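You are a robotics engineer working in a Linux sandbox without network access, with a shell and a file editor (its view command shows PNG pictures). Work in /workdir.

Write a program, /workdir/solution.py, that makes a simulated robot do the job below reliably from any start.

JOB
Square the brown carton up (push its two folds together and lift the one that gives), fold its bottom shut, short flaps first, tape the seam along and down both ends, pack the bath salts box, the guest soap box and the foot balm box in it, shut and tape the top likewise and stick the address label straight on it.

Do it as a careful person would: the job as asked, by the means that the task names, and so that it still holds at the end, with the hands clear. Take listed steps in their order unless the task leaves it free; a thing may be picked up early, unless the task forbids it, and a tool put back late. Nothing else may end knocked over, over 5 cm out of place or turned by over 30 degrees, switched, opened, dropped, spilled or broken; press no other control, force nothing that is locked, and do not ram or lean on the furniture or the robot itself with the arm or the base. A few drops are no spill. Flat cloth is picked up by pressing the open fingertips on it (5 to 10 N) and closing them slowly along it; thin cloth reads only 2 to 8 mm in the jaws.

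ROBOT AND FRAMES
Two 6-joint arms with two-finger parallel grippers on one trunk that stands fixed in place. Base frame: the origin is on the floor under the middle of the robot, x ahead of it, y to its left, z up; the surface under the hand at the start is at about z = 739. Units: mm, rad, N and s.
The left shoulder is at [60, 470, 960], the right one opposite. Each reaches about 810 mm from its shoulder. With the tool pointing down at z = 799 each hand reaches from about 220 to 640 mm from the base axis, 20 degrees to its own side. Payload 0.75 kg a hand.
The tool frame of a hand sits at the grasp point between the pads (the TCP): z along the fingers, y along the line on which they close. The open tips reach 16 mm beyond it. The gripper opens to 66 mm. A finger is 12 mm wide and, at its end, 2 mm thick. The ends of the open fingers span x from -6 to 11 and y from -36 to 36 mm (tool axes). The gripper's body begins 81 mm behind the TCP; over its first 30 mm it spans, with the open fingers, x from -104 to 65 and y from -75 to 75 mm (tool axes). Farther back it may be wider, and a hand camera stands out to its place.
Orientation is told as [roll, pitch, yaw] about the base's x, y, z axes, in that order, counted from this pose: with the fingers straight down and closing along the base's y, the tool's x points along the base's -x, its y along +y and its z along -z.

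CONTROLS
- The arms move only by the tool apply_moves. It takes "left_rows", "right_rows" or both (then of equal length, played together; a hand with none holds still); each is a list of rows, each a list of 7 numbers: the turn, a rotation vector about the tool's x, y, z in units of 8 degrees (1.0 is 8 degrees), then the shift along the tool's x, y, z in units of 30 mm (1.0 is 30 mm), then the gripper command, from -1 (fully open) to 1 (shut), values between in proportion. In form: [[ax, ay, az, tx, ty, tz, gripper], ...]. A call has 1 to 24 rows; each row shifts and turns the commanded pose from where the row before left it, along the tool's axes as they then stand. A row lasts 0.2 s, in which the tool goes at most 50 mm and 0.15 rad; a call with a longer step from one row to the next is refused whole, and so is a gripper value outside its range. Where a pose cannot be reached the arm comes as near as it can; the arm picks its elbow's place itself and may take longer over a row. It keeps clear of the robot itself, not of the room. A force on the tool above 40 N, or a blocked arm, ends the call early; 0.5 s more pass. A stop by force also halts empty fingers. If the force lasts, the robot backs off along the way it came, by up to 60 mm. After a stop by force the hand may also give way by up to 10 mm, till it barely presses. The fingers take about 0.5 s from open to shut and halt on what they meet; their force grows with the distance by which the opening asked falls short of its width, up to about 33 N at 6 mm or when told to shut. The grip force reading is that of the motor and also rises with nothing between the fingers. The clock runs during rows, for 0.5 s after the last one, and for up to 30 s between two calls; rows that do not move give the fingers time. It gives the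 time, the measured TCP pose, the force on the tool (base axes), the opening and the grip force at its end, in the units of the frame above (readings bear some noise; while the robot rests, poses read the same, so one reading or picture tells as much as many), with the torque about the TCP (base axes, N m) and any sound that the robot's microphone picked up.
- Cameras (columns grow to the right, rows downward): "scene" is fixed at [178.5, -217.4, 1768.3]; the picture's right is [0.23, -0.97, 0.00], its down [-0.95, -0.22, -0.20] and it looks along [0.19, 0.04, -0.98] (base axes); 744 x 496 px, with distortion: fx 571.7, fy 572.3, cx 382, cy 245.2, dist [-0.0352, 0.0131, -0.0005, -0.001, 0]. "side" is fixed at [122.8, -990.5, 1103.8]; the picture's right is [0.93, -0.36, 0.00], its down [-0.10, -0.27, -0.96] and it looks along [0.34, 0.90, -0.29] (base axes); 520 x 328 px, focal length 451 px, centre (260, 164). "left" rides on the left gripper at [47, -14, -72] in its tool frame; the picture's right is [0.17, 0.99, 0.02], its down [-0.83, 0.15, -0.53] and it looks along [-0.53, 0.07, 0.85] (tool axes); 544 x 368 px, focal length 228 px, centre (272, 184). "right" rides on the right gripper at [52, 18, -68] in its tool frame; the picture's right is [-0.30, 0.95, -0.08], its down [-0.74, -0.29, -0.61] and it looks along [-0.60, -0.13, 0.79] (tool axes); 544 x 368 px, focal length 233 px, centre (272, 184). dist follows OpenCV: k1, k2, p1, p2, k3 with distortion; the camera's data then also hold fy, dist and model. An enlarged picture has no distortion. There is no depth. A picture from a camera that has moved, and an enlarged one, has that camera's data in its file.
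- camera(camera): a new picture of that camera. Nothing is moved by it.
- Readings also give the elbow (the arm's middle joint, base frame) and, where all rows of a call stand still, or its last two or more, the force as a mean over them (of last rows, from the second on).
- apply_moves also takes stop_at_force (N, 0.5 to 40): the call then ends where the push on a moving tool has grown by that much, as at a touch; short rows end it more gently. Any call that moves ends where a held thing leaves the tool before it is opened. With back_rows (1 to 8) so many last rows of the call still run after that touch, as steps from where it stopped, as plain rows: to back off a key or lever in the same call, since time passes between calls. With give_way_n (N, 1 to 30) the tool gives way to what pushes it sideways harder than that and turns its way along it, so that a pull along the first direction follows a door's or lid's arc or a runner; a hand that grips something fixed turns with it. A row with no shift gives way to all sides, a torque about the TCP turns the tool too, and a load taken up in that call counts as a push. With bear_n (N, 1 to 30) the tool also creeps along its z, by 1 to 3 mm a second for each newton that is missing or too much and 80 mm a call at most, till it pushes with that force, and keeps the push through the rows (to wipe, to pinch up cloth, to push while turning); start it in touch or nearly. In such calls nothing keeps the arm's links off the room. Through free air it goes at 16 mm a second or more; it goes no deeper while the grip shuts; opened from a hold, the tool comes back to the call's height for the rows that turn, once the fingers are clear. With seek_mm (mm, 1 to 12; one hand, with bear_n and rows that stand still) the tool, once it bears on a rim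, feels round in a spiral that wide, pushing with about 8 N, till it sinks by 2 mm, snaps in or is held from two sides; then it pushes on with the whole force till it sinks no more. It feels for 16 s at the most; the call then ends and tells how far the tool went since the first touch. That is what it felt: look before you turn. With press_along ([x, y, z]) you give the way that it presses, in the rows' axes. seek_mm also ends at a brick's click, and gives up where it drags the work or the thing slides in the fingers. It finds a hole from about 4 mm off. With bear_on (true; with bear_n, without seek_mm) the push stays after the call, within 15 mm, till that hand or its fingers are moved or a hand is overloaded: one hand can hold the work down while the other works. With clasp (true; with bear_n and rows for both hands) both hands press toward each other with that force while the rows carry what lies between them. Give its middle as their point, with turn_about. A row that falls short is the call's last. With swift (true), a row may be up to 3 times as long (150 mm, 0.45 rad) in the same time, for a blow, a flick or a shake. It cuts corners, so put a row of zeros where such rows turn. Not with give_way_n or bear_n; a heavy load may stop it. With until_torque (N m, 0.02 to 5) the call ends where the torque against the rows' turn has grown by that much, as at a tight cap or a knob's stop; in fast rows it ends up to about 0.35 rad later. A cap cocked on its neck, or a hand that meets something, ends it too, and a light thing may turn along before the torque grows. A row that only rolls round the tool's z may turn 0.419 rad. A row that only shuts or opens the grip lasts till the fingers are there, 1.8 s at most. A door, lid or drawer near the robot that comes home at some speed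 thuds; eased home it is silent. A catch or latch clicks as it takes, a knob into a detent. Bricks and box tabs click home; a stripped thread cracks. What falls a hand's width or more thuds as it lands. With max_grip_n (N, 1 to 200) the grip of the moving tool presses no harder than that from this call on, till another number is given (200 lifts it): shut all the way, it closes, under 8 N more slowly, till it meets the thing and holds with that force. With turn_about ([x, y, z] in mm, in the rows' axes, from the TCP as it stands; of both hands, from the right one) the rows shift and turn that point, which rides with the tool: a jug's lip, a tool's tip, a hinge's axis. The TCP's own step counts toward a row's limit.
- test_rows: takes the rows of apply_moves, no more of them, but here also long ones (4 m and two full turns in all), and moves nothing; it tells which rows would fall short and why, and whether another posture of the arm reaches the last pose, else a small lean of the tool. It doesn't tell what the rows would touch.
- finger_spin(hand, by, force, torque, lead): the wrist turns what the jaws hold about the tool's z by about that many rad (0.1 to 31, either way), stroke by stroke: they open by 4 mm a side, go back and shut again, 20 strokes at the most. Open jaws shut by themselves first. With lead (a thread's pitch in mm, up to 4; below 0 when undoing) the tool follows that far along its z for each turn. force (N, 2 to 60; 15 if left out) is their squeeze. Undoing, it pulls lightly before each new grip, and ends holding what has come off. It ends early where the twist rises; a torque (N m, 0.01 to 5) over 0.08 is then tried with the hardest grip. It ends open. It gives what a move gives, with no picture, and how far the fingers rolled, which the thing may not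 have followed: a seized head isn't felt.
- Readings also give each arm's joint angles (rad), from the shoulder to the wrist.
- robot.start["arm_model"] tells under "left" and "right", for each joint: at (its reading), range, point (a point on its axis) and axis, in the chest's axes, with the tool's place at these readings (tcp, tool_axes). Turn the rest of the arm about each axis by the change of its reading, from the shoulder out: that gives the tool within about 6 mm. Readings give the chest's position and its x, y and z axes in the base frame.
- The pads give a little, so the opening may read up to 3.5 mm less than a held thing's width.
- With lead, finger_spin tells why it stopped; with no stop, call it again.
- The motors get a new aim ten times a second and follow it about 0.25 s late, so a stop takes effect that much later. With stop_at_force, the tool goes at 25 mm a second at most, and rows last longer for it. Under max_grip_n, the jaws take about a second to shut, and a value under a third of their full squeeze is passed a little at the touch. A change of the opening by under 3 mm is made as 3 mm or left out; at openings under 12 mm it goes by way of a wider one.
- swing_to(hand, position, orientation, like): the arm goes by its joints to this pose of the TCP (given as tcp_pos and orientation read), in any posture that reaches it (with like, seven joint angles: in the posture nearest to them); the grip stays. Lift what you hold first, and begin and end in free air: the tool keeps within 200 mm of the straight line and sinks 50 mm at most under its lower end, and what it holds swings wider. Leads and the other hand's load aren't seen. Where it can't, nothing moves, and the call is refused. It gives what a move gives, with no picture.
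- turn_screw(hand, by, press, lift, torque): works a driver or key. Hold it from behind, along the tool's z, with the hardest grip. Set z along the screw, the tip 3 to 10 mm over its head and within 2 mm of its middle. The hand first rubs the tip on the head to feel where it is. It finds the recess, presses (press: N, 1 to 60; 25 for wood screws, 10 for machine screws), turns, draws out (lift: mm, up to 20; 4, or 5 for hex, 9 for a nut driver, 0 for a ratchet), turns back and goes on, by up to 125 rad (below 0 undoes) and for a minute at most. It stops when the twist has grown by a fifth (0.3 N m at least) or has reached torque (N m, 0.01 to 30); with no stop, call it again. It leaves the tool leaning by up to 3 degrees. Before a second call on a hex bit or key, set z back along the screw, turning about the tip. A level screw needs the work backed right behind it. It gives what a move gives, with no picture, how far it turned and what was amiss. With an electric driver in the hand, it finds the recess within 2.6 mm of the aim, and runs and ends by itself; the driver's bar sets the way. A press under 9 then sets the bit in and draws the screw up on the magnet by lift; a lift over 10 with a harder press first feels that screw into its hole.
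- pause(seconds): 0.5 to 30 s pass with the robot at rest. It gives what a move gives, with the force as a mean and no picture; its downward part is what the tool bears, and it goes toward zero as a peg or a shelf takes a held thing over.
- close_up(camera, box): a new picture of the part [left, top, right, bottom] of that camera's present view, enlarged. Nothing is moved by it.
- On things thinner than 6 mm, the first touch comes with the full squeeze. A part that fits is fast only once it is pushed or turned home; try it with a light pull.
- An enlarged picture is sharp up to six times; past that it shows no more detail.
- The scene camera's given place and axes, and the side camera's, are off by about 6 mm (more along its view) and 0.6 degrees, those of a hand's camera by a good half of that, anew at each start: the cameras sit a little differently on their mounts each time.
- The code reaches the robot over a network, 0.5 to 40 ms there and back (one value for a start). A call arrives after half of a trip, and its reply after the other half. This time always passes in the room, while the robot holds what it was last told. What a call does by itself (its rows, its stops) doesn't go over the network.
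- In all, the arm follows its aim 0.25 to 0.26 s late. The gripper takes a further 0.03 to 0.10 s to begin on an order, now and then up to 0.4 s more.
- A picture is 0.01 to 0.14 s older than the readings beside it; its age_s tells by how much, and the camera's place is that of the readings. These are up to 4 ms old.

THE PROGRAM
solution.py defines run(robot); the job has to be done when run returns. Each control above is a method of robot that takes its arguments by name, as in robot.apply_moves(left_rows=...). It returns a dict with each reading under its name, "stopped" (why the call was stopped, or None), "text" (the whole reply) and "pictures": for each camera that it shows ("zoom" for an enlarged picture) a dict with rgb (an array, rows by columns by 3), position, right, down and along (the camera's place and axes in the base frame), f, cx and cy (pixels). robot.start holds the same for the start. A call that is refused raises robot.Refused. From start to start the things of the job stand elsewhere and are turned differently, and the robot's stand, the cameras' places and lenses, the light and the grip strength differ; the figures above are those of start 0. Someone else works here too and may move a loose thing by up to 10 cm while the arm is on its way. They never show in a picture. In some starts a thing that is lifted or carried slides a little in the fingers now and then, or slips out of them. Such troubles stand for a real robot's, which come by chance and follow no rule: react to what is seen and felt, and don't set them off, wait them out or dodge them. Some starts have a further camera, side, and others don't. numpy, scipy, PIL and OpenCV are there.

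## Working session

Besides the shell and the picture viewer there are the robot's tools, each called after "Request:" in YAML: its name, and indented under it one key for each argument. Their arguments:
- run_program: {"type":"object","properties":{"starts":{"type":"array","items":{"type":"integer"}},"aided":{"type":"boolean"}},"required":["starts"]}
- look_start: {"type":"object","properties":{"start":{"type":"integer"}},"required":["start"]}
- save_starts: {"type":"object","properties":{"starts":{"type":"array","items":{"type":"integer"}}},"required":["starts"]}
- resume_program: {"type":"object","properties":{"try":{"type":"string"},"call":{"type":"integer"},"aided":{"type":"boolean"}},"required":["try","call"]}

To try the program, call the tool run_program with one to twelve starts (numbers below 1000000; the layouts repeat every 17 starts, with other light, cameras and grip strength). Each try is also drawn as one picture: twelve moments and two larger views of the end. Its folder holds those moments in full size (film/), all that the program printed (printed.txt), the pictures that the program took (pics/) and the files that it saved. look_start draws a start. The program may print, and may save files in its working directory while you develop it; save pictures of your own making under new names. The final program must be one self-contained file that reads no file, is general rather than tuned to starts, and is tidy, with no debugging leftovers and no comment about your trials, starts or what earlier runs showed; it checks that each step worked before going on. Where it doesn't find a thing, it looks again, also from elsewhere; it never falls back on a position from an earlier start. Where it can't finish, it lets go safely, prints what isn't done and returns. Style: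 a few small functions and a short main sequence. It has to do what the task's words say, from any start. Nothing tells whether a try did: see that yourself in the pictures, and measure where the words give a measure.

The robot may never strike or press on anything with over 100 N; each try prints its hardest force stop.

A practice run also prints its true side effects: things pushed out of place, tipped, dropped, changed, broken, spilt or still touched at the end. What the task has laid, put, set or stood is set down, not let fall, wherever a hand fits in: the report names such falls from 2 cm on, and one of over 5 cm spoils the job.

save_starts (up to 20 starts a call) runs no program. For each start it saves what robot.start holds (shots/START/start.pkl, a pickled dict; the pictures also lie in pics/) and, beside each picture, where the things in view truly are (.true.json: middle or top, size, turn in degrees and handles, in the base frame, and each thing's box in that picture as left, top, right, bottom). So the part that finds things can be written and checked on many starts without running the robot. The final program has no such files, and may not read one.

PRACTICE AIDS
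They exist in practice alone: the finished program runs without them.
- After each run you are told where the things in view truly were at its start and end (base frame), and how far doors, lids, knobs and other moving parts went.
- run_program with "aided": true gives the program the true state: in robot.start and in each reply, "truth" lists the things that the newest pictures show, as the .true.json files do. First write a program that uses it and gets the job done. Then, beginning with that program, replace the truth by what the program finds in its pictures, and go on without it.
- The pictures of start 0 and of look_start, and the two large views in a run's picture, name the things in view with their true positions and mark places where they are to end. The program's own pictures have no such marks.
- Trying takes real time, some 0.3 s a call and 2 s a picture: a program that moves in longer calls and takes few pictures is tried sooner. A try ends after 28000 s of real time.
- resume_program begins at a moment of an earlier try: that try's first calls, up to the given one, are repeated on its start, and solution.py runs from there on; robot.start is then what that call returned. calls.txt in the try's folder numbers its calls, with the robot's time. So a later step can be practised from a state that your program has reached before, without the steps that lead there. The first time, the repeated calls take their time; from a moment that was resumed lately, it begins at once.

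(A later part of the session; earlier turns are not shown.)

```bash
cd /workdir && ls && wc -l src/*.py && cat src/h_flaps.py
```

```text
__pycache__
all.sh
build.py
dev.py
dry.py
ex.py
fitk.py
last.sh
lay.py
lg.sh
lib0.py
mont.py
pics
runs
shots
solution.py
src
start0
sub.py
w
  183 src/a1_geom.py
   49 src/a2_solids.py
  197 src/b_arms.py
  179 src/c1_sight.py
   39 src/c2_carton.py
  169 src/c3_find.py
   67 src/d_calibrate.py
  101 src/e_cell.py
   91 src/f_boxes.py
  248 src/g_square.py
  192 src/h_flaps.py
  211 src/i_tape.py
   43 src/j_flip.py
   61 src/k_pack.py
  102 src/l_label.py
   73 src/m_main.py
 2005 total


# ---------------------------------------------------------------- folding the flaps

FRONT, RIGHT, BACK, LEFT = range(4)


def standing(cell, x, y, yaw, corner=90, flaps=(0,) * 8):
    """The carton on its open lower flaps or, once these are shut, on its bottom."""
    height = HALF_HEIGHT[0] + (CARD / 2 if flaps[4] else FLAP)
    return Carton(np.array([x, y, cell.table + height]), about_z(yaw), corner, tuple(flaps))


def working_room(cell):
    return [block(*standing(cell, *cell.workplace)[:2], [-240, -105, -130], [170, 105, 130])]


def hinge(carton, side):
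    """The frame of an upper flap's hinge: x along it, y inward, z up."""
    middle, R, half = carton.blocks()[3 * side]
    return middle + half[2] * R[:, 2], R


def flap_angle(view, carton, side):
    """The angle at which a flap's fluted edge shows; the old one where it doesn't."""
    (origin, R), old = hinge(carton, side), carton.flaps[side]
    angles, along = np.arange(old - 30, min(old + 30, 100)), np.arange(-60, 61, 2) * (1 if side % 2 else 1.5)
    edge = origin + along[:, None] * R[:, 0] + FLAP * (sin(angles)[:, None] * R[:, 1] + cos(angles)[:, None] * Z)[:, None]
    tone = np.log(sample(view.bright, view.pixels(edge)) + 0.08)
    flutes = np.percentile(np.abs(tone[:, 2:] - tone[:, :-2]), 50, axis=1) * (1 - np.abs(angles - old) / 200)
    return angles[flutes.argmax()] if flutes.max() > 0.07 else old


def find_standing(cell, view, old):
    """The standing carton with the angles of its upper flaps: about as it was, or where the picture is brown."""
    mask, shut = view.mask(BROWN), old.flaps[FRONT] == old.flaps[BACK] == 90
    bent = [angle != 0 and not shut for angle in old.flaps[:4]]

    def model(x):
        return standing(cell, *x[:4], (*x[4:], *old.flaps[4:]))

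    guesses = [(*old.middle[:2], old.yaw, old.corner)]
    for middle, _, _, yaw, _ in patches(view, flat_mask(view), old.middle[2] + 20, 5)[:2]:
        guesses += [(*middle[:2], old.yaw + wrap(yaw - old.yaw, 180) * k, corner) for k in (0, 1) for corner in (90, 60)]
    rated = [(0.45, None)]
    for guess in guesses:
        x = np.array([*guess, *old.flaps[:4]])
        for reaches in (30, 12), (20, 8), (8, 4):
            x, seen = fit(lambda x: [(view, view.pose, model(x).blocks(), mask)], x, [30, 30, 10, 6, *np.where(bent, 6, 0.01 if shut else 1)], reaches, inner=True)
            x[4:] = [flap_angle(view, model(x), side) if bent[side] else 90 * shut for side in range(4)]
        rated.append((seen[0], model(x)))
        if seen[0] > 0.55:
            break
    cell.angles("seen", len(rated) - 1, x, seen * 100, tcarton(cell)[0] if cell.truth else "")  # DEV
    return max(rated, key=lambda r: r[0])[1]


def see_standing(cell, *expected):
    """Find the standing carton again; the angles of some flaps may be expected anew, as (side, angle)."""
    old = cell.carton._replace(flaps=tuple(dict(expected).get(*flap) for flap in enumerate(cell.carton.flaps)))
    cell.carton = cell.seek("carton", lambda view: find_standing(cell, view, old), old.middle, 260)
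    return cell.carton


def pinch_pose(frame, axes, angle, radius=44):
    R = turn(frame[1][:, 0], -angle)
    return eased("right", tips_at(frame[0] + radius * R @ Z, R @ axes))


def on_flap(frame, angle, off=0):
    """The point on a flap's outer face at which a finger pushes it."""
    radius = np.interp(angle, [20, 90, 120], [58, 44, 36])
    return frame[0] + frame[1] @ turn(X, -angle) @ [0, -CARD / 2 - off, radius]


def astride(frame, axes, point, width=66):
    """The upright hand astride a hinge, with the tip of its outer finger on a point."""
    return eased("right", tips_at(point + width / 2 * frame[1][:, 1], axes))


def across(carton, side):
    """The upright right hand with its jaws across a flap."""
    return about_z(carton.yaw + carton.corner * (side % 2)) @ DOWN


def bend_flap(cell, side, angle):
    """Turn a flap in a pinch; it springs back about half way."""
    frame, axes, begin = hinge(cell.carton, side), across(cell.carton, side), cell.carton.flaps[side]
    arc = [pinch_pose(frame, axes, a) for a in np.linspace(begin, angle, 5)]
    cell.reach(right=[pinch_pose(frame, axes, begin, 100)] + arc, right_width=50, height=1020)
    cell.arrive(right=arc[0])
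    cell.jaws(right=0)
    arc = [shifted(pose, -6 * Z) for pose in arc]
    cell.move(right=arc, speed=100, rest=25)
    cell.move(right=arc[3:1:-1], speed=100)
    cell.jaws(right=66)
    cell.move(right=pinch_pose(frame, axes, 0, 110))
    see_standing(cell, (side, (begin + angle) / 2))


def push_short_flaps(cell):
    """Push the short flaps down in turn, while the other hand keeps the light carton from sliding."""
    near, far, axes = hinge(cell.carton, LEFT), hinge(cell.carton, RIGHT), across(cell.carton, RIGHT)
    steps = {side: [(begin, 12)] + [(a, 0) for a in (*np.linspace(begin, 96, 6), 112)]
             for side, begin in enumerate(cell.carton.flaps)}
    left = [eased("left", tips_at(on_flap(near, *step), leaning(near[1][:, 1], 40))) for step in steps[LEFT]]
    right = [astride(far, axes, on_flap(far, *step), 50) for step in steps[RIGHT]]
    cell.reach([eased("left", shifted(left[0], 45 * Z))] + left, [shifted(right[0], 45 * Z)] + right, height=1020, left_width=0, right_width=50)
    cell.move(left[:2], right[:2], speed=80)
    cell.move(right=right[2:-1], speed=60)
    cell.move(left[2:-1], speed=60)
    cell.move(shifted(left[-1], -15 * Z), right[-1], speed=60, rest=25)
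    cell.angles(near[1].T @ (cell.tips("left") - near[0]), far[1].T @ (cell.tips("right") - far[0]) - 25 * Y)  # DEV
    cell.move(left[-2:2:-1] + [eased("left", shifted(left[3], 50 * Z))], right[-2:2:-1] + [shifted(right[3], 50 * Z)], speed=100)
    cell.park("left")
    see_standing(cell, (LEFT, 62), (RIGHT, 62))


def crease(cell, side):
    """Squeeze a short flap toward its wall, so far that it stays level afterwards."""
    frame, axes = hinge(cell.carton, side), across(cell.carton, side)

    def pose(inward, height, width=66):
        return astride(frame, axes, frame[0] + frame[1] @ [0, inward, height], width)

    cell.reach(right=pose(-16, 100), right_width=66, height=1000)
    cell.arrive(right=pose(-16, 40))
    for step in (-15, 15, 66), (-13, -8, 66), (-6, -28, 66), (-2, -28, 44), (-2, -28, 20):
        cell.grip["right"] = 1 - step[2] / 33
        cell.track(right=pose(*step))
    cell.angles(cell.width("right"), frame[1].T @ (cell.tips("right") - frame[0]))  # DEV
    cell.call("pause", seconds=6)
    cell.grip["right"] = -1
    cell.move(right=[cell.leading("right", pose(-10, h)) for h in (-20, 110)], speed=60)
    see_standing(cell, (side, 92))


def hold_pose(carton, along=-80):
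    """The open left hand on both long flaps."""
    return eased("left", tips_at(carton.at(along, 0, HALF_HEIGHT[0] + CARD), leaning(heading(carton.yaw - 32), 48)))


def push_long_flaps(cell):
    """Squeeze the long flaps together and push them down, the near one ahead. The left arm gives sideways, so it aims far ahead."""
    carton, (far, F), (near, N) = cell.carton, hinge(cell.carton, BACK), hinge(cell.carton, FRONT)

    def left(lean, *places):
        return [eased("left", tips_at(far + F @ [8, *place], leaning(heading(carton.yaw + lean[0]), lean[1]))) for place in places]

    def whole(lean):
        return left(lean, (-24, 105), (-18, 61), (60, 55), (60, 0)) + [hold_pose(carton)]

    right = [tips_at(near + N @ [46, *place], leaning(N[:, 1], np.interp(near[2] + place[1], [820, 920], [20, 36]))) for place in
             ((-24, 105), (-18, 60), (-4, 60), (9, 59), (24, 55), (44, 40), (55, 20), (58, -4), (58, -12))]
    lean = best(itertools.product((-35, -42, -50), (62, 54, 46)), lambda lean: [best_posture("left", whole(lean))[1]], 6, "fold the long flaps")
    cell.reach(whole(lean), right, height=1020, left_width=0, right_width=66)
    cell.move(left(lean, (-18, 61), (-2, 61), (44, 59), (74, 52)), right[1:5], speed=90, rest=1)
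    cell.settle(left(lean, (27, 54)), within=5, tries=3, rest=1)
    ahead = max(66, F[:, 1] @ (cell.aim["left"][0] - cell.pose("left")[0]) + 36)
    cell.angles("squeezed", ahead, F.T @ (cell.tips("left") - far))  # DEV
    cell.trace = lambda i: (F.T @ (cell.tips("left") - far), N.T @ (cell.tips("right") - near))  # DEV
    cell.move(left(lean, (ahead, 36), (ahead, 20), (ahead - 16, 2), (62, -20)), right[5:], speed=70)
    cell.angles("long", F.T @ (cell.tips("left") - far), N.T @ (cell.tips("right") - near))  # DEV


def fold_long_flaps(cell):
    """Fold the long flaps. The left hand ends holding both."""
    push_long_flaps(cell)
    cell.call("pause", seconds=8)
    hold = hold_pose(see_standing(cell, (FRONT, 90), (BACK, 90)))
    cell.shift(85 * Z, speed=80)
    cell.grip["left"] = -1
    cell.move([shifted(hold, h * Z) for h in (55, -2)], speed=80)
    cell.bear("left", 14)
    cell.shift(right=80 * Z)
    cell.angles("held", cell.carton.axes.T @ (cell.tips("left") - cell.carton.middle))  # DEV


def fold_short_flaps(cell):
    see_standing(cell)
    for _ in range(3):
        for side in LEFT, RIGHT, LEFT, RIGHT:
            if cell.carton.flaps[side] < 12:
                bend_flap(cell, side, 45)
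        if min(cell.carton.flaps[LEFT], cell.carton.flaps[RIGHT]) < 45:
            push_short_flaps(cell)
        for side in LEFT, RIGHT:
            if cell.carton.flaps[side] >= 45:
                crease(cell, side)
        if min(cell.carton.flaps[LEFT], cell.carton.flaps[RIGHT]) > 75:
            return
    raise Failed("the short flaps would not stay down")
```

```bash
cd /workdir && cat src/c2_carton.py && cat dev.py
```

```text
# ---------------------------------------------------------------- the carton

LONG, WIDE, CARD, FLAP = 220, 150, 3.6, 76.5
HALF_HEIGHT = 50.6, 46.7
BROWN = 38, 28, 0.16, 0.62, 0.12


class Carton(collections.namedtuple("Carton", "middle axes corner flaps", defaults=[90, (0,) * 8])):
    """The axes run along the front wall, to the back and toward the first four flaps.
    Walls and flaps go in the order front, right, back, left."""

    @property
    def yaw(self):
        return bearing(self.axes[:, 0])

    def at(self, *place):
        return self.middle + self.axes @ place

    def blocks(self):
        blocks, side = [], about_z(self.corner) @ X
        for i, (along, at) in enumerate(((X, -side * WIDE), (side, X * LONG), (-X, side * WIDE), (-side, -X * LONG))):
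            R = self.axes @ np.array([[along[0], -along[1], 0], [along[1], along[0], 0], Z])
            c = self.at(*at / 2) - R[:, 1] * CARD / 2
            half, height = (LONG, WIDE)[i % 2] / 2, HALF_HEIGHT[i % 2]
            blocks.append((c, R, np.array([half, CARD / 2, height])))
            for end, angle in (1, self.flaps[i]), (-1, self.flaps[i + 4]):
                F = R @ np.array([X, [0, cos(angle), end * sin(angle)], [0, -end * sin(angle), cos(angle)]])
                blocks.append((c + end * (height * R[:, 2] + FLAP / 2 * F[:, 2]), F,
                               np.array([half - CARD, CARD / 2, FLAP / 2])))
        return blocks


def lying(x, y, table, yaw, corner=2):
    """The carton on its front wall, whose middle is at x, y."""
    ex = heading(yaw)
    middle = np.array([x, y, table + CARD]) + WIDE / 2 * (cos(corner) * ex + sin(corner) * Z)
    return Carton(middle, np.column_stack([ex, Z, np.cross(ex, Z)]), corner)
"""development harness: loads src/*.py into this namespace, logs, saves state for resume"""
import glob, pickle, time, traceback, os
for f in sorted(glob.glob('/workdir/src/*.py')): exec(compile(open(f).read(),f,'exec'))
np.set_printoptions(precision=1,suppress=True,linewidth=200)
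from lib0 import project as proj0
import io
def dumps(d,me):
    class P(pickle.Pickler):
        def persistent_id(_,o): return 'me' if o is me else None
    f=io.BytesIO(); P(f).dump(d); return f.getvalue()
def loads(x,me):
    class U(pickle.Unpickler):
        def persistent_load(_,i): return me
    return U(io.BytesIO(x)).load()
def _vs(v): return {**{k:x for k,x in v.__dict__.items() if k not in('rgb','hue','vivid','bright','hiding')},'shape':v.hue.shape}
def _vl(v,d): v.__dict__.update(d); v.hue=np.broadcast_to(0,d['shape'])
View.__getstate__,View.__setstate__=_vs,_vl
class Dev(Cell):
    def __init__(s,robot,resume=None):
        s.n=0; s.hist={}; s.log=open('log.txt','w'); s.v={}; s.truth={}; s.t0=time.time()
        if resume:
            s.robot=robot
            s.hist={k:v for k,v in pickle.load(open(f'/workdir/runs/{resume[0]}/hist.pkl','rb')).items() if k<=resume[1]}
            s.n=resume[1]; s.rising={h:0 for h in HANDS}; s.__dict__.update(loads(s.hist[s.n],s))
            s.__dict__.setdefault('edges',[(X,176),(-Y,-380)])
            if 'push' not in s.__dict__: s.push={h:Z*s.__dict__.get('load',{h:0})[h] for h in HANDS}
        else:
            Cell.__init__(s,robot); s.cams={c:{**p,'rgb':p['rgb'][:,:,:0]} for c,p in s.now['pictures'].items()}; s.note(s.now)
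    def say(s,*a): print(f'[{s.n}]',*[round(x,1) if isinstance(x,float) else x for x in a],file=s.log,flush=True)
    def note(s,r):
        for t in r.get('truth',[]): s.truth[t['name'].replace('brown carton ','')]={**t,'n':s.n}
    def save(s,disk=False):
        d={k:v for k,v in s.__dict__.items() if k not in('robot','hist','log','t0','say','trace')}; d['now']={k:v for k,v in s.now.items() if k not in('pictures','truth','text')}
        s.hist[s.n]=dumps(d,s)
        if disk: pickle.dump(s.hist,open('hist.pkl','wb'))
    def call(s,name,**kw):
        s.save(); s.n+=1
        r=Arms.call(s,name,**kw); s.note(r)
        if name in('camera','close_up'):
            pic=list(r['pictures'].values())[0]; pickle.dump(pic,open(f'p{s.n:04d}.pkl','wb'))
        if name=='apply_moves':
            extra=[l for l in r['text'].split('\n') if not l.startswith(('left_','right_','chest','t:','right joints allow','left joints allow','stops so far'))]
            if r['stopped'] or extra: s.say('STOP',extra)
        return r
    def move(s,left=None,right=None,rest=0,**kw):
        f=s.__dict__.pop('trace',None)
        if not f or not s.truth or not getattr(s,'tracing',1): return Arms.move(s,left,right,rest=rest,**kw)
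        P=as_paths(left,right); N=max(map(len,P.values()))
        for i in range(N):
            ok=Arms.move(s,**{h:p[min(i,len(p)-1)] for h,p in P.items()},rest=rest*(i==N-1),**kw)
            try: s.angles(*f(i))
            except KeyError: s.angles()
            if not ok: return False
        return True
    def show(s,*hs):
        for h in hs or HANDS:
            p,R=s.pose(h); c=s.aim[h]
            s.say(h[0],'tips',s.tips(h),'e',p-c[0],'F',s.now[h+'_force'],'w',s.width(h))
    def zoom(s,c,P,half):
        pic=s.cams[c]; u,v=proj0(pic,P)[0]; H,W=pic['rgb'].shape[:2]
        d=min(half*pic['f']/((np.array(P)-pic['position'])@pic['along']),W/2); a=d*H/W
        u=np.clip(u,d,W-d); v=np.clip(v,a,H-a)
        r=s.call('close_up',camera=c,box=[int(u-d),int(v-a),int(u+d),int(v+a)])['pictures']['zoom']
        cv2.imwrite(f'z{s.n:04d}.jpg',r['rgb'][...,::-1]); return r
    def snap(s,c):
        r=s.call('camera',camera=c)['pictures'][c]; cv2.imwrite(f'z{s.n:04d}.jpg',r['rgb'][...,::-1]); return r
    def angles(s,*pre):
        f=s.truth.get('brown carton',{})
        s.say(*pre,' '.join(f"{''.join(w[0] for w in k.split())}={t['now']:.0f}" for k,t in sorted(s.truth.items()) if 'now' in t and t['n']==s.n and abs(t['now'])>=1.5 and not(getattr(s,'quiet',0) and abs(t['now']-90)<3.5)),
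              '|',*s.fresh([f.get(k) for k in('centre','yaw','tilt')]) if f.get('n')==s.n else '')
    def fresh(s,v):
        o=getattr(s,'lastc',None); w=np.r_[v[0],v[1],v[2] or 0]
        if o is not None and np.abs(o-w).max()<1.5: return ''
        s.lastc=w; return [w]
def harness(body,resume=None):
    def run(robot):
        b=Dev(robot,resume)
        try: body(b)
        except Exception: b.say(traceback.format_exc()[-900:])
        b.save(True); b.say('END t',b.now['t'],'real',time.time()-b.t0)
    return run
STEPS=[survey,square_up,seal,turn_over,pack,seal,stick_label]
def steps(b,first=0,last=7):
    b.quiet=1; b.tracing=0
    for i in range(max(first,b.n>0),last): STEPS[i](b); b.park(); b.say('== done',i,STEPS[i].__name__,b.workplace if i in(1,3) else '')
def tcarton(b):
    """true frame: centre, ex, n (front->back normal), up (toward bottom flaps), theta"""
    P={k:np.array(b.truth[k]['centre']) for k in('brown carton','back wall','left wall','right wall')}
    C=sum(P.values())/4; ex=unit(P['right wall']-P['left wall']); w=unit(P['back wall']-P['brown carton'])
    up=unit(np.cross(ex,w)); return C,ex,np.cross(up,ex),up,b.truth['left wall']['now']
def hgap(b,L=None,R=None):
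    L=L or b.aim['left']; R=R or b.aim['right']
    return round(gaps(body_blocks('left',L)+finger_blocks(L,33*(1-b.grip['left'])),body_blocks('right',R)+finger_blocks(R,33*(1-b.grip['right']))).min())
class Replay(Dev):
    """offline access to a run's states and pictures"""
    def __init__(s,d):
        s.d=d if '/' in d else '/workdir/runs/'+d; s.hist=pickle.load(open(s.d+'/hist.pkl','rb')); s.pics=sorted(int(f[-8:-4]) for f in glob.glob(s.d+'/p[0-9]*.pkl'))
    def at(s,n): s.__dict__.update(loads(s.hist[n],s)); return s
    def call(s,name,**kw):
        p=pickle.load(open(f'{s.d}/p{s.n:04d}.pkl','rb')); return {'pictures':{kw['camera']:p,'zoom':p}}
    def view(s,E,n):
        off=s.__dict__.get('offsets'); s.at(n); s.offsets=off or s.offsets; p=s.call(0,camera='x')['pictures']['x']; w=E.whole
        c='scene' if p['position'][2]>1500 else min(HANDS,key=lambda h:norm(s.pose(h)[0]-p['position']))
        v=E.look(c); E.whole=w or E.whole; return v
def draw(v,blocks,im=None,col=(255,0,0),pose=None):
    im=((v.rgb*1.15).clip(0,1)*255).astype(np.uint8)[...,::-1].copy() if im is None else im; pose=pose or v.pose
    r=rims(blocks,pose[0],4); P=placed(blocks,r[:,0].astype(int),r[:,1:4])
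    for p in v.pixels(P[depths(blocks,pose[0],P)>-1],pose).round().astype(int):
        if 0<=p[0]<im.shape[1] and 0<=p[1]<im.shape[0]: im[p[1],p[0]]=col
    return im
def sheet(ims,cols,w,h=None,f='/workdir/w/a.png'):
    h=h or w*2//3; out=np.zeros((h*((len(ims)-1)//cols+1),w*cols,3),np.uint8)
    for i,m in enumerate(ims):
        k=min(w/m.shape[1],h/m.shape[0]); m=cv2.resize(m,(int(m.shape[1]*k),int(m.shape[0]*k)),interpolation=cv2.INTER_AREA if k<1 else cv2.INTER_CUBIC); out[i//cols*h:,i%cols*w:][:m.shape[0],:m.shape[1]]=m
    cv2.imwrite(f,out)
def tgun(b):
    t=b.truth['red tape gun']; c=np.array(t['centre']); d=unit(c-t['handles'][0]); y=-b.pose('right')[1][:,1]
    z=unit(np.cross(d,y)); return c,np.column_stack([d,np.cross(z,d),z])@about_z(-10.2)
```

```bash
cd /workdir && cat src/a1_geom.py src/a2_solids.py src/b_arms.py
```

```text
import collections
import contextlib
import itertools
import re

import cv2
import numpy as np
from scipy import ndimage, optimize
from scipy.spatial.transform import Rotation

X, Y, Z = np.eye(3)
HANDS = ("left", "right")


class Failed(Exception):
    """A step of the job could not be done."""


# ---------------------------------------------------------------- geometry (mm, degrees)

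def turn(axis, degrees):
    return Rotation.from_rotvec(np.radians(degrees) * np.asarray(axis, float)).as_matrix()


def rotvec(R):
    return np.degrees(Rotation.from_matrix(R).as_rotvec())


def norm(v):
    return float(np.linalg.norm(v))


def unit(v):
    return np.asarray(v, float) / norm(v)


def sin(degrees):
    return np.sin(np.radians(degrees))


def cos(degrees):
    return np.cos(np.radians(degrees))


def heading(degrees):
    return np.array([cos(degrees), sin(degrees), 0.0])


def bearing(v):
    return float(np.degrees(np.arctan2(v[1], v[0])))


def wrap(degrees, period=360):
    return (degrees + period / 2) % period - period / 2


def leaning(toward, tilt, roll=0):
    """Tool axes with the fingers tilted from straight down toward a level direction."""
    z = sin(tilt) * toward - cos(tilt) * Z
    x = -cos(tilt) * toward - sin(tilt) * Z
    return np.column_stack([x, np.cross(z, x), z]) @ turn(Z, roll)


def tips_at(point, R):
    """The tool pose that puts the fingertips on a point."""
    return np.asarray(point, float) - R @ TIP, R


def tips_of(pose):
    return pose[0] + pose[1] @ TIP


def shifted(pose, by):
    return pose[0] + by, pose[1]


def between(a, b, t):
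    return a[0] + t * (b[0] - a[0]), a[1] @ turn(rotvec(a[1].T @ b[1]), t)


# ---------------------------------------------------------------- the arms' kinematics

TIP = np.array([2.5, 0, 16])
SHOULDER = {"left": np.array([60.0, 470, 960]), "right": np.array([60.0, -470, 960])}
LIMITS = np.array([[-175, 175], [-104, 70], [2, 178], [-175, 175], [-105, 126], [-175, 175]])


def about_y(a):
    return np.array([[cos(a), 0, sin(a)], [0, 1, 0], [-sin(a), 0, cos(a)]])


def about_z(a):
    return np.array([[cos(a), -sin(a), 0], [sin(a), cos(a), 0], [0, 0, 1]])


def outward(hand, point):
    """The level direction from a shoulder to a point."""
    return heading(bearing(point - SHOULDER[hand]))


def forward(hand, q):
    upper = about_z(q[0]) @ about_y(q[1])
    lower = upper @ about_y(q[2])
    R = lower @ about_z(q[3]) @ about_y(q[4]) @ about_z(q[5])
    return SHOULDER[hand] + upper @ [60, 0, 300] + 300 * lower[:, 2] + 200 * R[:, 2], R


def postures(hand, pose):
    """Both sets of joint angles that give a tool pose; none where it is too far."""
    d = pose[0] - 200 * pose[1][:, 2] - SHOULDER[hand]
    upper, crook = np.hypot(60, 300), bearing([300, 60])
    if norm(d) > 598:
        return []
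    bend = np.degrees(np.arccos(max(-1, (d @ d - upper ** 2 - 300 ** 2) / (600 * upper))))
    lift = bearing([d[2], norm(d[:2])]) - bearing([upper + 300 * cos(bend), 300 * sin(bend)]) - crook
    M = (about_z(bearing(d)) @ about_y(lift + bend + crook)).T @ pose[1]
    nod = np.degrees(np.arccos(np.clip(M[2, 2], -1, 1)))
    return [np.array([bearing(d), lift, bend + crook, bearing(s * M[:2, 2]), s * nod,
                      bearing([-s * M[2, 0], s * M[2, 1]])]) for s in (1, -1)]


def stretch(hand, pose):
    """How far the wrist is from the shoulder."""
    return norm(pose[0] - 200 * pose[1][:, 2] - SHOULDER[hand])


def eased(hand, pose, length=580):
    """A pose, leaned about its fingertips as far as the arm's length asks for."""
    for tilt in range(0, 70, 2):
        leaned = tips_at(tips_of(pose), turn(np.cross(outward(hand, pose[0]), Z), tilt) @ pose[1])
        if stretch(hand, leaned) < length:
            break
    return leaned


def nearest(hand, pose, q):
    """The joint angles for a pose that lie nearest to q; None where it is too far."""
    return min((q + wrap(o - q) for o in postures(hand, pose)), key=lambda o: norm(o - q), default=None)


def nudged(hand, pose, q, by):
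    """Where a pose that rides on the hand gets to when the joints turn on from q."""
    (p0, R0), (p1, R1) = forward(hand, q), forward(hand, q + by)
    return p1 + R1 @ R0.T @ (pose[0] - p0), R1 @ R0.T @ pose[1]


def leeway(q):
    """Degrees left to the nearest joint limit, or to a wrist too straight to steer."""
    return float(min(*(q - LIMITS[:, 0]), *(LIMITS[:, 1] - q), abs(q[4]) - 12))


def follow(hand, q, path):
    """The joint angles at the end of a path begun at q, and the least leeway on it."""
    least, a = leeway(q), forward(hand, q)
    for b in path:
        n = int(max(norm(b[0] - a[0]) / 20, norm(rotvec(a[1].T @ b[1])) / 6)) + 1
        for k in range(1, n + 1):
            q = nearest(hand, between(a, b, k / n), q)
            if q is None:
                return q, -180
            least = min(least, leeway(q))
        a = b
    return q, least


def best_posture(hand, path):
    """The posture in which to begin a path, and the leeway that it keeps."""
    rated = [(q, follow(hand, q, path[1:])[1]) for q in postures(hand, path[0])]
    return max(rated, key=lambda r: min(r[1], 25) - abs(r[0][3]) / 30, default=(None, -180))


def place_with_wrist(hand, q, point):
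    """Joint angles that bring the tool to a point with the wrist joints as in q."""
    q = q.copy()
    for _ in range(8):
        p = forward(hand, q)[0]
        if norm(point - p) < 0.1:
            break
        J = np.column_stack([forward(hand, q + e)[0] - p for e in 0.1 * np.eye(6)[:3]]) * 10
        q[:3] += np.clip(np.linalg.solve(J.T @ J + 0.01 * np.eye(3), J.T @ (point - p)), -10, 10)
        q[2] = np.clip(q[2], 30, 170)
    return q


# ---------------------------------------------------------------- solids, as lists of blocks

def block(origin, R, low, high):
    low, high = np.asarray(low, float), np.asarray(high, float)
    return origin + R @ (low + high) / 2, R, np.abs(high - low) / 2


def finger_blocks(pose, width):
    slices = (4, 16, 8, 5), (-14, 4, 14, 11), (-34, -14, 21, 18), (-75, -34, 29, 22)
    return [block(*pose, [-x, s * width / 2, low], [x, s * (width / 2 + y), high])
            for low, high, x, y in slices for s in (1, -1)]


def body_blocks(hand, pose):
    """The gripper's body with its cameras, the wrist and the forearm."""
    parts = (([-30, -75, -100], [30, 75, -77]), ([-112, -26, -138], [15, 26, -95]),
             ([15, -28, -90], [68, 28, -64]), ([-36, -36, -225], [36, 36, -125]))
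    blocks = [block(*pose, *part) for part in parts]
    for q in postures(hand, pose)[:1]:
        blocks.append(block(pose[0] - 200 * pose[1][:, 2], about_z(q[0]) @ about_y(q[1] + q[2]),
                            [-30, -30, -300], [30, 30, 20]))
    return blocks


def gaps(some, others):
    """How far each block is at least from each of the others; below 0 they overlap."""
    ca, Ra, ha = (np.array(v)[:, None] for v in zip(*some))
    cb, Rb, hb = (np.array(v)[None] for v in zip(*others))
    A, B = np.broadcast_arrays(Ra.swapaxes(-1, -2), Rb.swapaxes(-1, -2))
    across = np.cross(A[:, :, :, None], B[:, :, None]).reshape(*A.shape[:2], 9, 3) + 1e-9
    axes = np.concatenate([A, B, across / np.linalg.norm(across, axis=-1, keepdims=True)], axis=2)
    spans = sum((np.abs(axes @ R) * h[:, :, None]).sum(-1) for R, h in ((Ra, ha), (Rb, hb)))
    return (np.abs((axes * (ca - cb)[:, :, None]).sum(-1)) - spans).max(-1)


def hand_blocks(hand, pose, width=66):
    return finger_blocks(pose, width) + body_blocks(hand, pose)


def gap(some, others):
    return float(gaps(some, others).min()) if some and others else np.inf


def corners(blocks):
    return np.array([c + R @ (h * s) for c, R, h in blocks for s in itertools.product((1, -1), repeat=3)])


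TRUNK = [block(np.zeros(3), np.eye(3), [-200, -600, 600], [175, 600, 830])]


# ---------------------------------------------------------------- moving

DOWN = np.diag([-1.0, 1, -1])
STIFFNESS = np.array([43, 265, 227, 60, 37, 10.4])


class Arms:
    """Moves the two hands and keeps the books on what they were last told."""

    def __init__(self, robot):
        self.robot, self.now, self.sounds = robot, robot.start, []
        self.grip, self.push = {h: -1.0 for h in HANDS}, {h: 0 * Z for h in HANDS}
        self.offsets = {h: np.zeros(6) for h in HANDS}
        self.aim, self.sent, self.rising, self.unsure = {}, {}, {}, set()
        self.take_stock(*HANDS)

    def call(self, control, **arguments):
        reply = getattr(self.robot, control)(**arguments)
        if "left_tcp_pos" in reply:
            self.now = reply
        self.sounds += re.findall(r"rip|snap|thud", " ".join(re.findall(r"heard.*", reply["text"])))
        return reply

    def take_stock(self, *hands):
        for hand in hands:
            self.aim[hand], self.rising[hand] = self.pose(hand), 0
            self.sent[hand] = self.as_read(hand, [self.aim[hand]])[0]
        self.unsure.update(hands)

    def reading(self, hand):
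        R = Rotation.from_euler("xyz", self.now[hand + "_orientation"]).as_matrix()
        return np.array(self.now[hand + "_tcp_pos"]), R @ DOWN

    def joints(self, hand):
        q = np.degrees(self.now[hand + "_joint angles"])[[0, 1, 3, 4, 5, 6]]
        return q * ([-1, 1, 1, -1, 1, -1] if hand == "left" else 1) + self.offsets[hand]

    def pose(self, hand):
        return nudged(hand, self.reading(hand), self.joints(hand) - self.offsets[hand], self.offsets[hand])

    def tips(self, hand):
        return tips_of(self.pose(hand))

    def width(self, hand):
        return self.now[hand + "_grip_width"]

    def as_read(self, hand, way):
        """What the arm has to be told in order to go truly through these poses."""
        joints, told = [self.joints(hand)], []
        for pose in [self.aim[hand]] + way:
            joints.append(joints[-1] if (q := nearest(hand, pose, joints[-1])) is None else q)
        for pose, before, q in zip(way, joints[1:], joints[2:]):
            self.rising[hand] = np.clip(self.rising[hand] + (before - q) / 0.15, 0, 1)
            lead = friction_lead(hand, q, self.rising[hand], self.push[hand][2]) + force_lead(hand, q, self.push[hand])
            told.append(nudged(hand, pose, q, lead - self.offsets[hand]))
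        return told

    def play(self, ways, **options):
        """Send lists of poses, a row for each. Tells whether all of them were run."""
        count = max(map(len, ways.values()))
        told = {h: [self.sent[h]] + self.as_read(h, w + w[-1:] * (count - len(w))) for h, w in ways.items()}
        parts = [max(row_count(w[i], w[i + 1], 49, 8.5) for w in told.values()) for i in range(count)]
        told = {h: w[:1] + [between(a, b, (k + 1) / n) for a, b, n in zip(w, w[1:], parts) for k in range(n)]
                for h, w in told.items()}
        for i in range(0, sum(parts), 24):
            rows = {h + "_rows": [np.r_[rotvec(a[1].T @ b[1]) / 8, a[1].T @ (b[0] - a[0]) / 30, self.grip[h]].tolist()
                                  for a, b in zip(w[i:i + 24], w[i + 1:])] for h, w in told.items()}
            reply = self.call("apply_moves", **rows, **options)
            short = re.search(r"(left|right) hand out of reach.*?row (\d+)", reply["text"])
            self.sent.update({h: w[i + int(short[2]) if short else min(i + 24, sum(parts))] for h, w in told.items()})
            if reply["stopped"] or short:
                self.aim.update({h: self.pose(h) for h in ways})
                self.take_stock(*(HANDS if reply["stopped"] else [short[1]]))
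                return False
        self.aim.update({h: w[-1] for h, w in ways.items()})
        if "bear_n" in options:
            self.take_stock(*ways)
        return True

    def move(self, left=None, right=None, speed=150, rest=0, **options):
        """Take one hand or both in straight lines through a pose or a list of poses."""
        paths = as_paths(left, right)
        ways = {h: [self.aim[h]] for h in paths}
        for i in range(max(map(len, paths.values()))):
            legs = {h: (ways[h][-1], p[min(i, len(p) - 1)]) for h, p in paths.items()}
            n = max(row_count(a, b, speed / 5, min(8, speed / 15)) for a, b in legs.values())
            for h, (a, b) in legs.items():
                ways[h] += [between(a, b, k / n) for k in range(1, n + 1)]
        return self.play({h: w[1:] + w[-1:] * rest for h, w in ways.items()}, **options)

    def shift(self, left=None, right=None, **options):
        return self.move(**{h: shifted(self.aim[h], by) for h, by in zip(HANDS, (left, right))
                            if by is not None}, **options)

    def settle(self, left=None, right=None, within=2.0, pressing=np.zeros(3), tries=4, **options):
        """Aim past what the soft joints leave undone till the hands are as wanted, but for the way they press."""
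        goals = {h: p[0] for h, p in as_paths(left, right).items()}
        for _ in range(tries):
            lags = {h: (np.eye(3) - np.outer(pressing, pressing)) @ (p - self.pose(h)[0]) for h, (p, _) in goals.items()}
            fixes = {h: (self.aim[h][0] + lag * min(1, 25 / norm(lag)), goals[h][1] @ self.pose(h)[1].T @ self.aim[h][1])
                     for h, lag in lags.items() if norm(lag) > within}
            if not fixes or not self.move(**fixes, **options):
                break

    def arrive(self, left=None, right=None, within=2.0, **options):
        """Move, and settle on the last poses."""
        if not self.move(left, right, **options):
            raise Failed("an arm was stopped on its way")
        self.settle(**{h: path[-1] for h, path in as_paths(left, right).items()}, within=within)

    def leading(self, hand, pose):
        """A pose plus the lead by which the aim now runs ahead of the hand."""
        p, R = self.pose(hand)
        return pose[0] + self.aim[hand][0] - p, self.aim[hand][1] @ R.T @ pose[1]

    def track(self, left=None, right=None, speed=100):
        """Follow paths under load, pose by pose, making up for what the joints give."""
        paths = as_paths(left, right)
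        return all(self.move(**{h: self.leading(h, pose) for h, pose in zip(paths, poses)}, speed=speed)
                   for poses in zip(*paths.values()))

    def bear(self, hand, force):
        """Press straight down where the hand touches, or with 0 stop doing so."""
        before = self.push[hand]
        for share in 0.5, 1:
            self.push[hand] = before + share * (-force * Z - before)
            self.play({hand: [self.aim[hand]] * 2})

    def jaws(self, rest=3, force=200, **widths):
        self.grip.update({h: 1 - w / 33 for h, w in widths.items()})
        return self.play({h: [self.aim[h]] * (1 + rest) for h in widths}, max_grip_n=force)

    def reach(self, left=None, right=None, height=1060, **widths):
        """Go through free air to where paths begin, in postures that suit the whole paths."""
        self.grip.update({h[:-6]: 1 - w / 33 for h, w in widths.items()})
        goals = {h: best_posture(h, path) for h, path in as_paths(left, right).items()}
        if min(room for _, room in goals.values()) < 0:
            raise Failed("a place is out of reach")
        if not any(self.play({h: swing(h, self.joints(h), q, height, 0.5 if self.push[h].any() else 1) + [forward(h, q)] * 2
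                               for h, (q, _) in goals.items()}) for _ in range(3)):
            raise Failed("an arm was stopped on its way")
        for hand in self.unsure & set(goals):
            p, R = self.sent[hand]
            with contextlib.suppress(self.robot.Refused):
                self.call("swing_to", hand=hand, position=p.tolist(), like=list(self.now[hand + "_joint angles"]),
                          orientation=Rotation.from_matrix(R @ DOWN).as_euler("xyz").tolist())
                self.unsure.remove(hand)


def friction_lead(hand, q, rising, load):
    """Degrees by which the joints' aims have to run ahead, by what they bear and the way that each last turned."""
    elbow = 60 * cos(q[1]) + 300 * sin(q[1])
    levers = elbow + 300 * sin(q[1] + q[2]) + (forward(hand, q)[0] - SHOULDER[hand]) @ heading(q[0]) / 2
    strain = np.array([1, (levers + elbow) / 1000, (levers - 1.5 * elbow) / 450, 1, 1, 1])
    return (strain * ([0.12, -0.35, 0.05, 0.1, 0.12, 0.1] - rising * [0.24, 1.65, 0.7, 0.2, 0.4, 0.2])
            - load * rising * [0, 0.1, 0, 0, 0, 0])


def force_lead(hand, q, force):
    """Degrees by which the soft joints' aims have to run ahead for the hand to exert a force."""
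    levers = np.array([forward(hand, q + e)[0] - forward(hand, q - e)[0] for e in np.eye(6) / 2]) if force.any() else np.zeros((6, 3))
    return np.degrees(np.degrees(levers) @ force / 1000 / STIFFNESS)


def swing(hand, q, goal, height, pace):
    """Poses that lead up, across and down from one posture to another, turning the wrist while high."""
    way, ends = [q], [forward(hand, q)[0], forward(hand, goal)[0]]
    high = [SHOULDER[hand] + outward(hand, p) * np.clip(norm((p - SHOULDER[hand])[:2]), 330, 500)
            + Z * (max(height, p[2]) - SHOULDER[hand][2]) for p in ends]
    for point, wrist in (high[0], q[3:]), (high[1], goal[3:]), (ends[1], goal[3:]):
        p, w = forward(hand, q)[0], q[3:].copy()
        steps = np.linspace(0, 1, int(max(norm(point - p) / 10, np.abs(wrist - w).sum() / 3)) + 2)[1:]
        steerable = np.cumsum((np.abs(w[1] + steps * (wrist[1] - w[1])) > 20) + 0.001)
        for t, twist in zip(steps, steerable / steerable[-1]):
            q = place_with_wrist(hand, np.r_[q[:3], w + [twist, t, t] * (wrist - w)], p + t * (point - p))
            way.append(q)
    return thinned(hand, way + [goal], pace)


def as_paths(left, right):
    return {h: [p] if isinstance(p, tuple) else list(p) for h, p in zip(HANDS, (left, right)) if p is not None}


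def thinned(hand, way, pace):
    """As few poses of a fine joint path as a row's limits allow."""
    kept = way[:1]
    for q, ahead in zip(way, way[1:]):
        if row_count(forward(hand, kept[-1]), forward(hand, ahead), 46 * pace, 8 * pace) > 1 or np.abs(ahead - kept[-1]).max() > 14 * pace:
            kept.append(q)
    return [forward(hand, q) for q in kept[1:] + way[-1:]]


def row_count(a, b, step, angle):
    return int(max(norm(b[0] - a[0]) / step, norm(rotvec(a[1].T @ b[1])) / angle)) + 1
```

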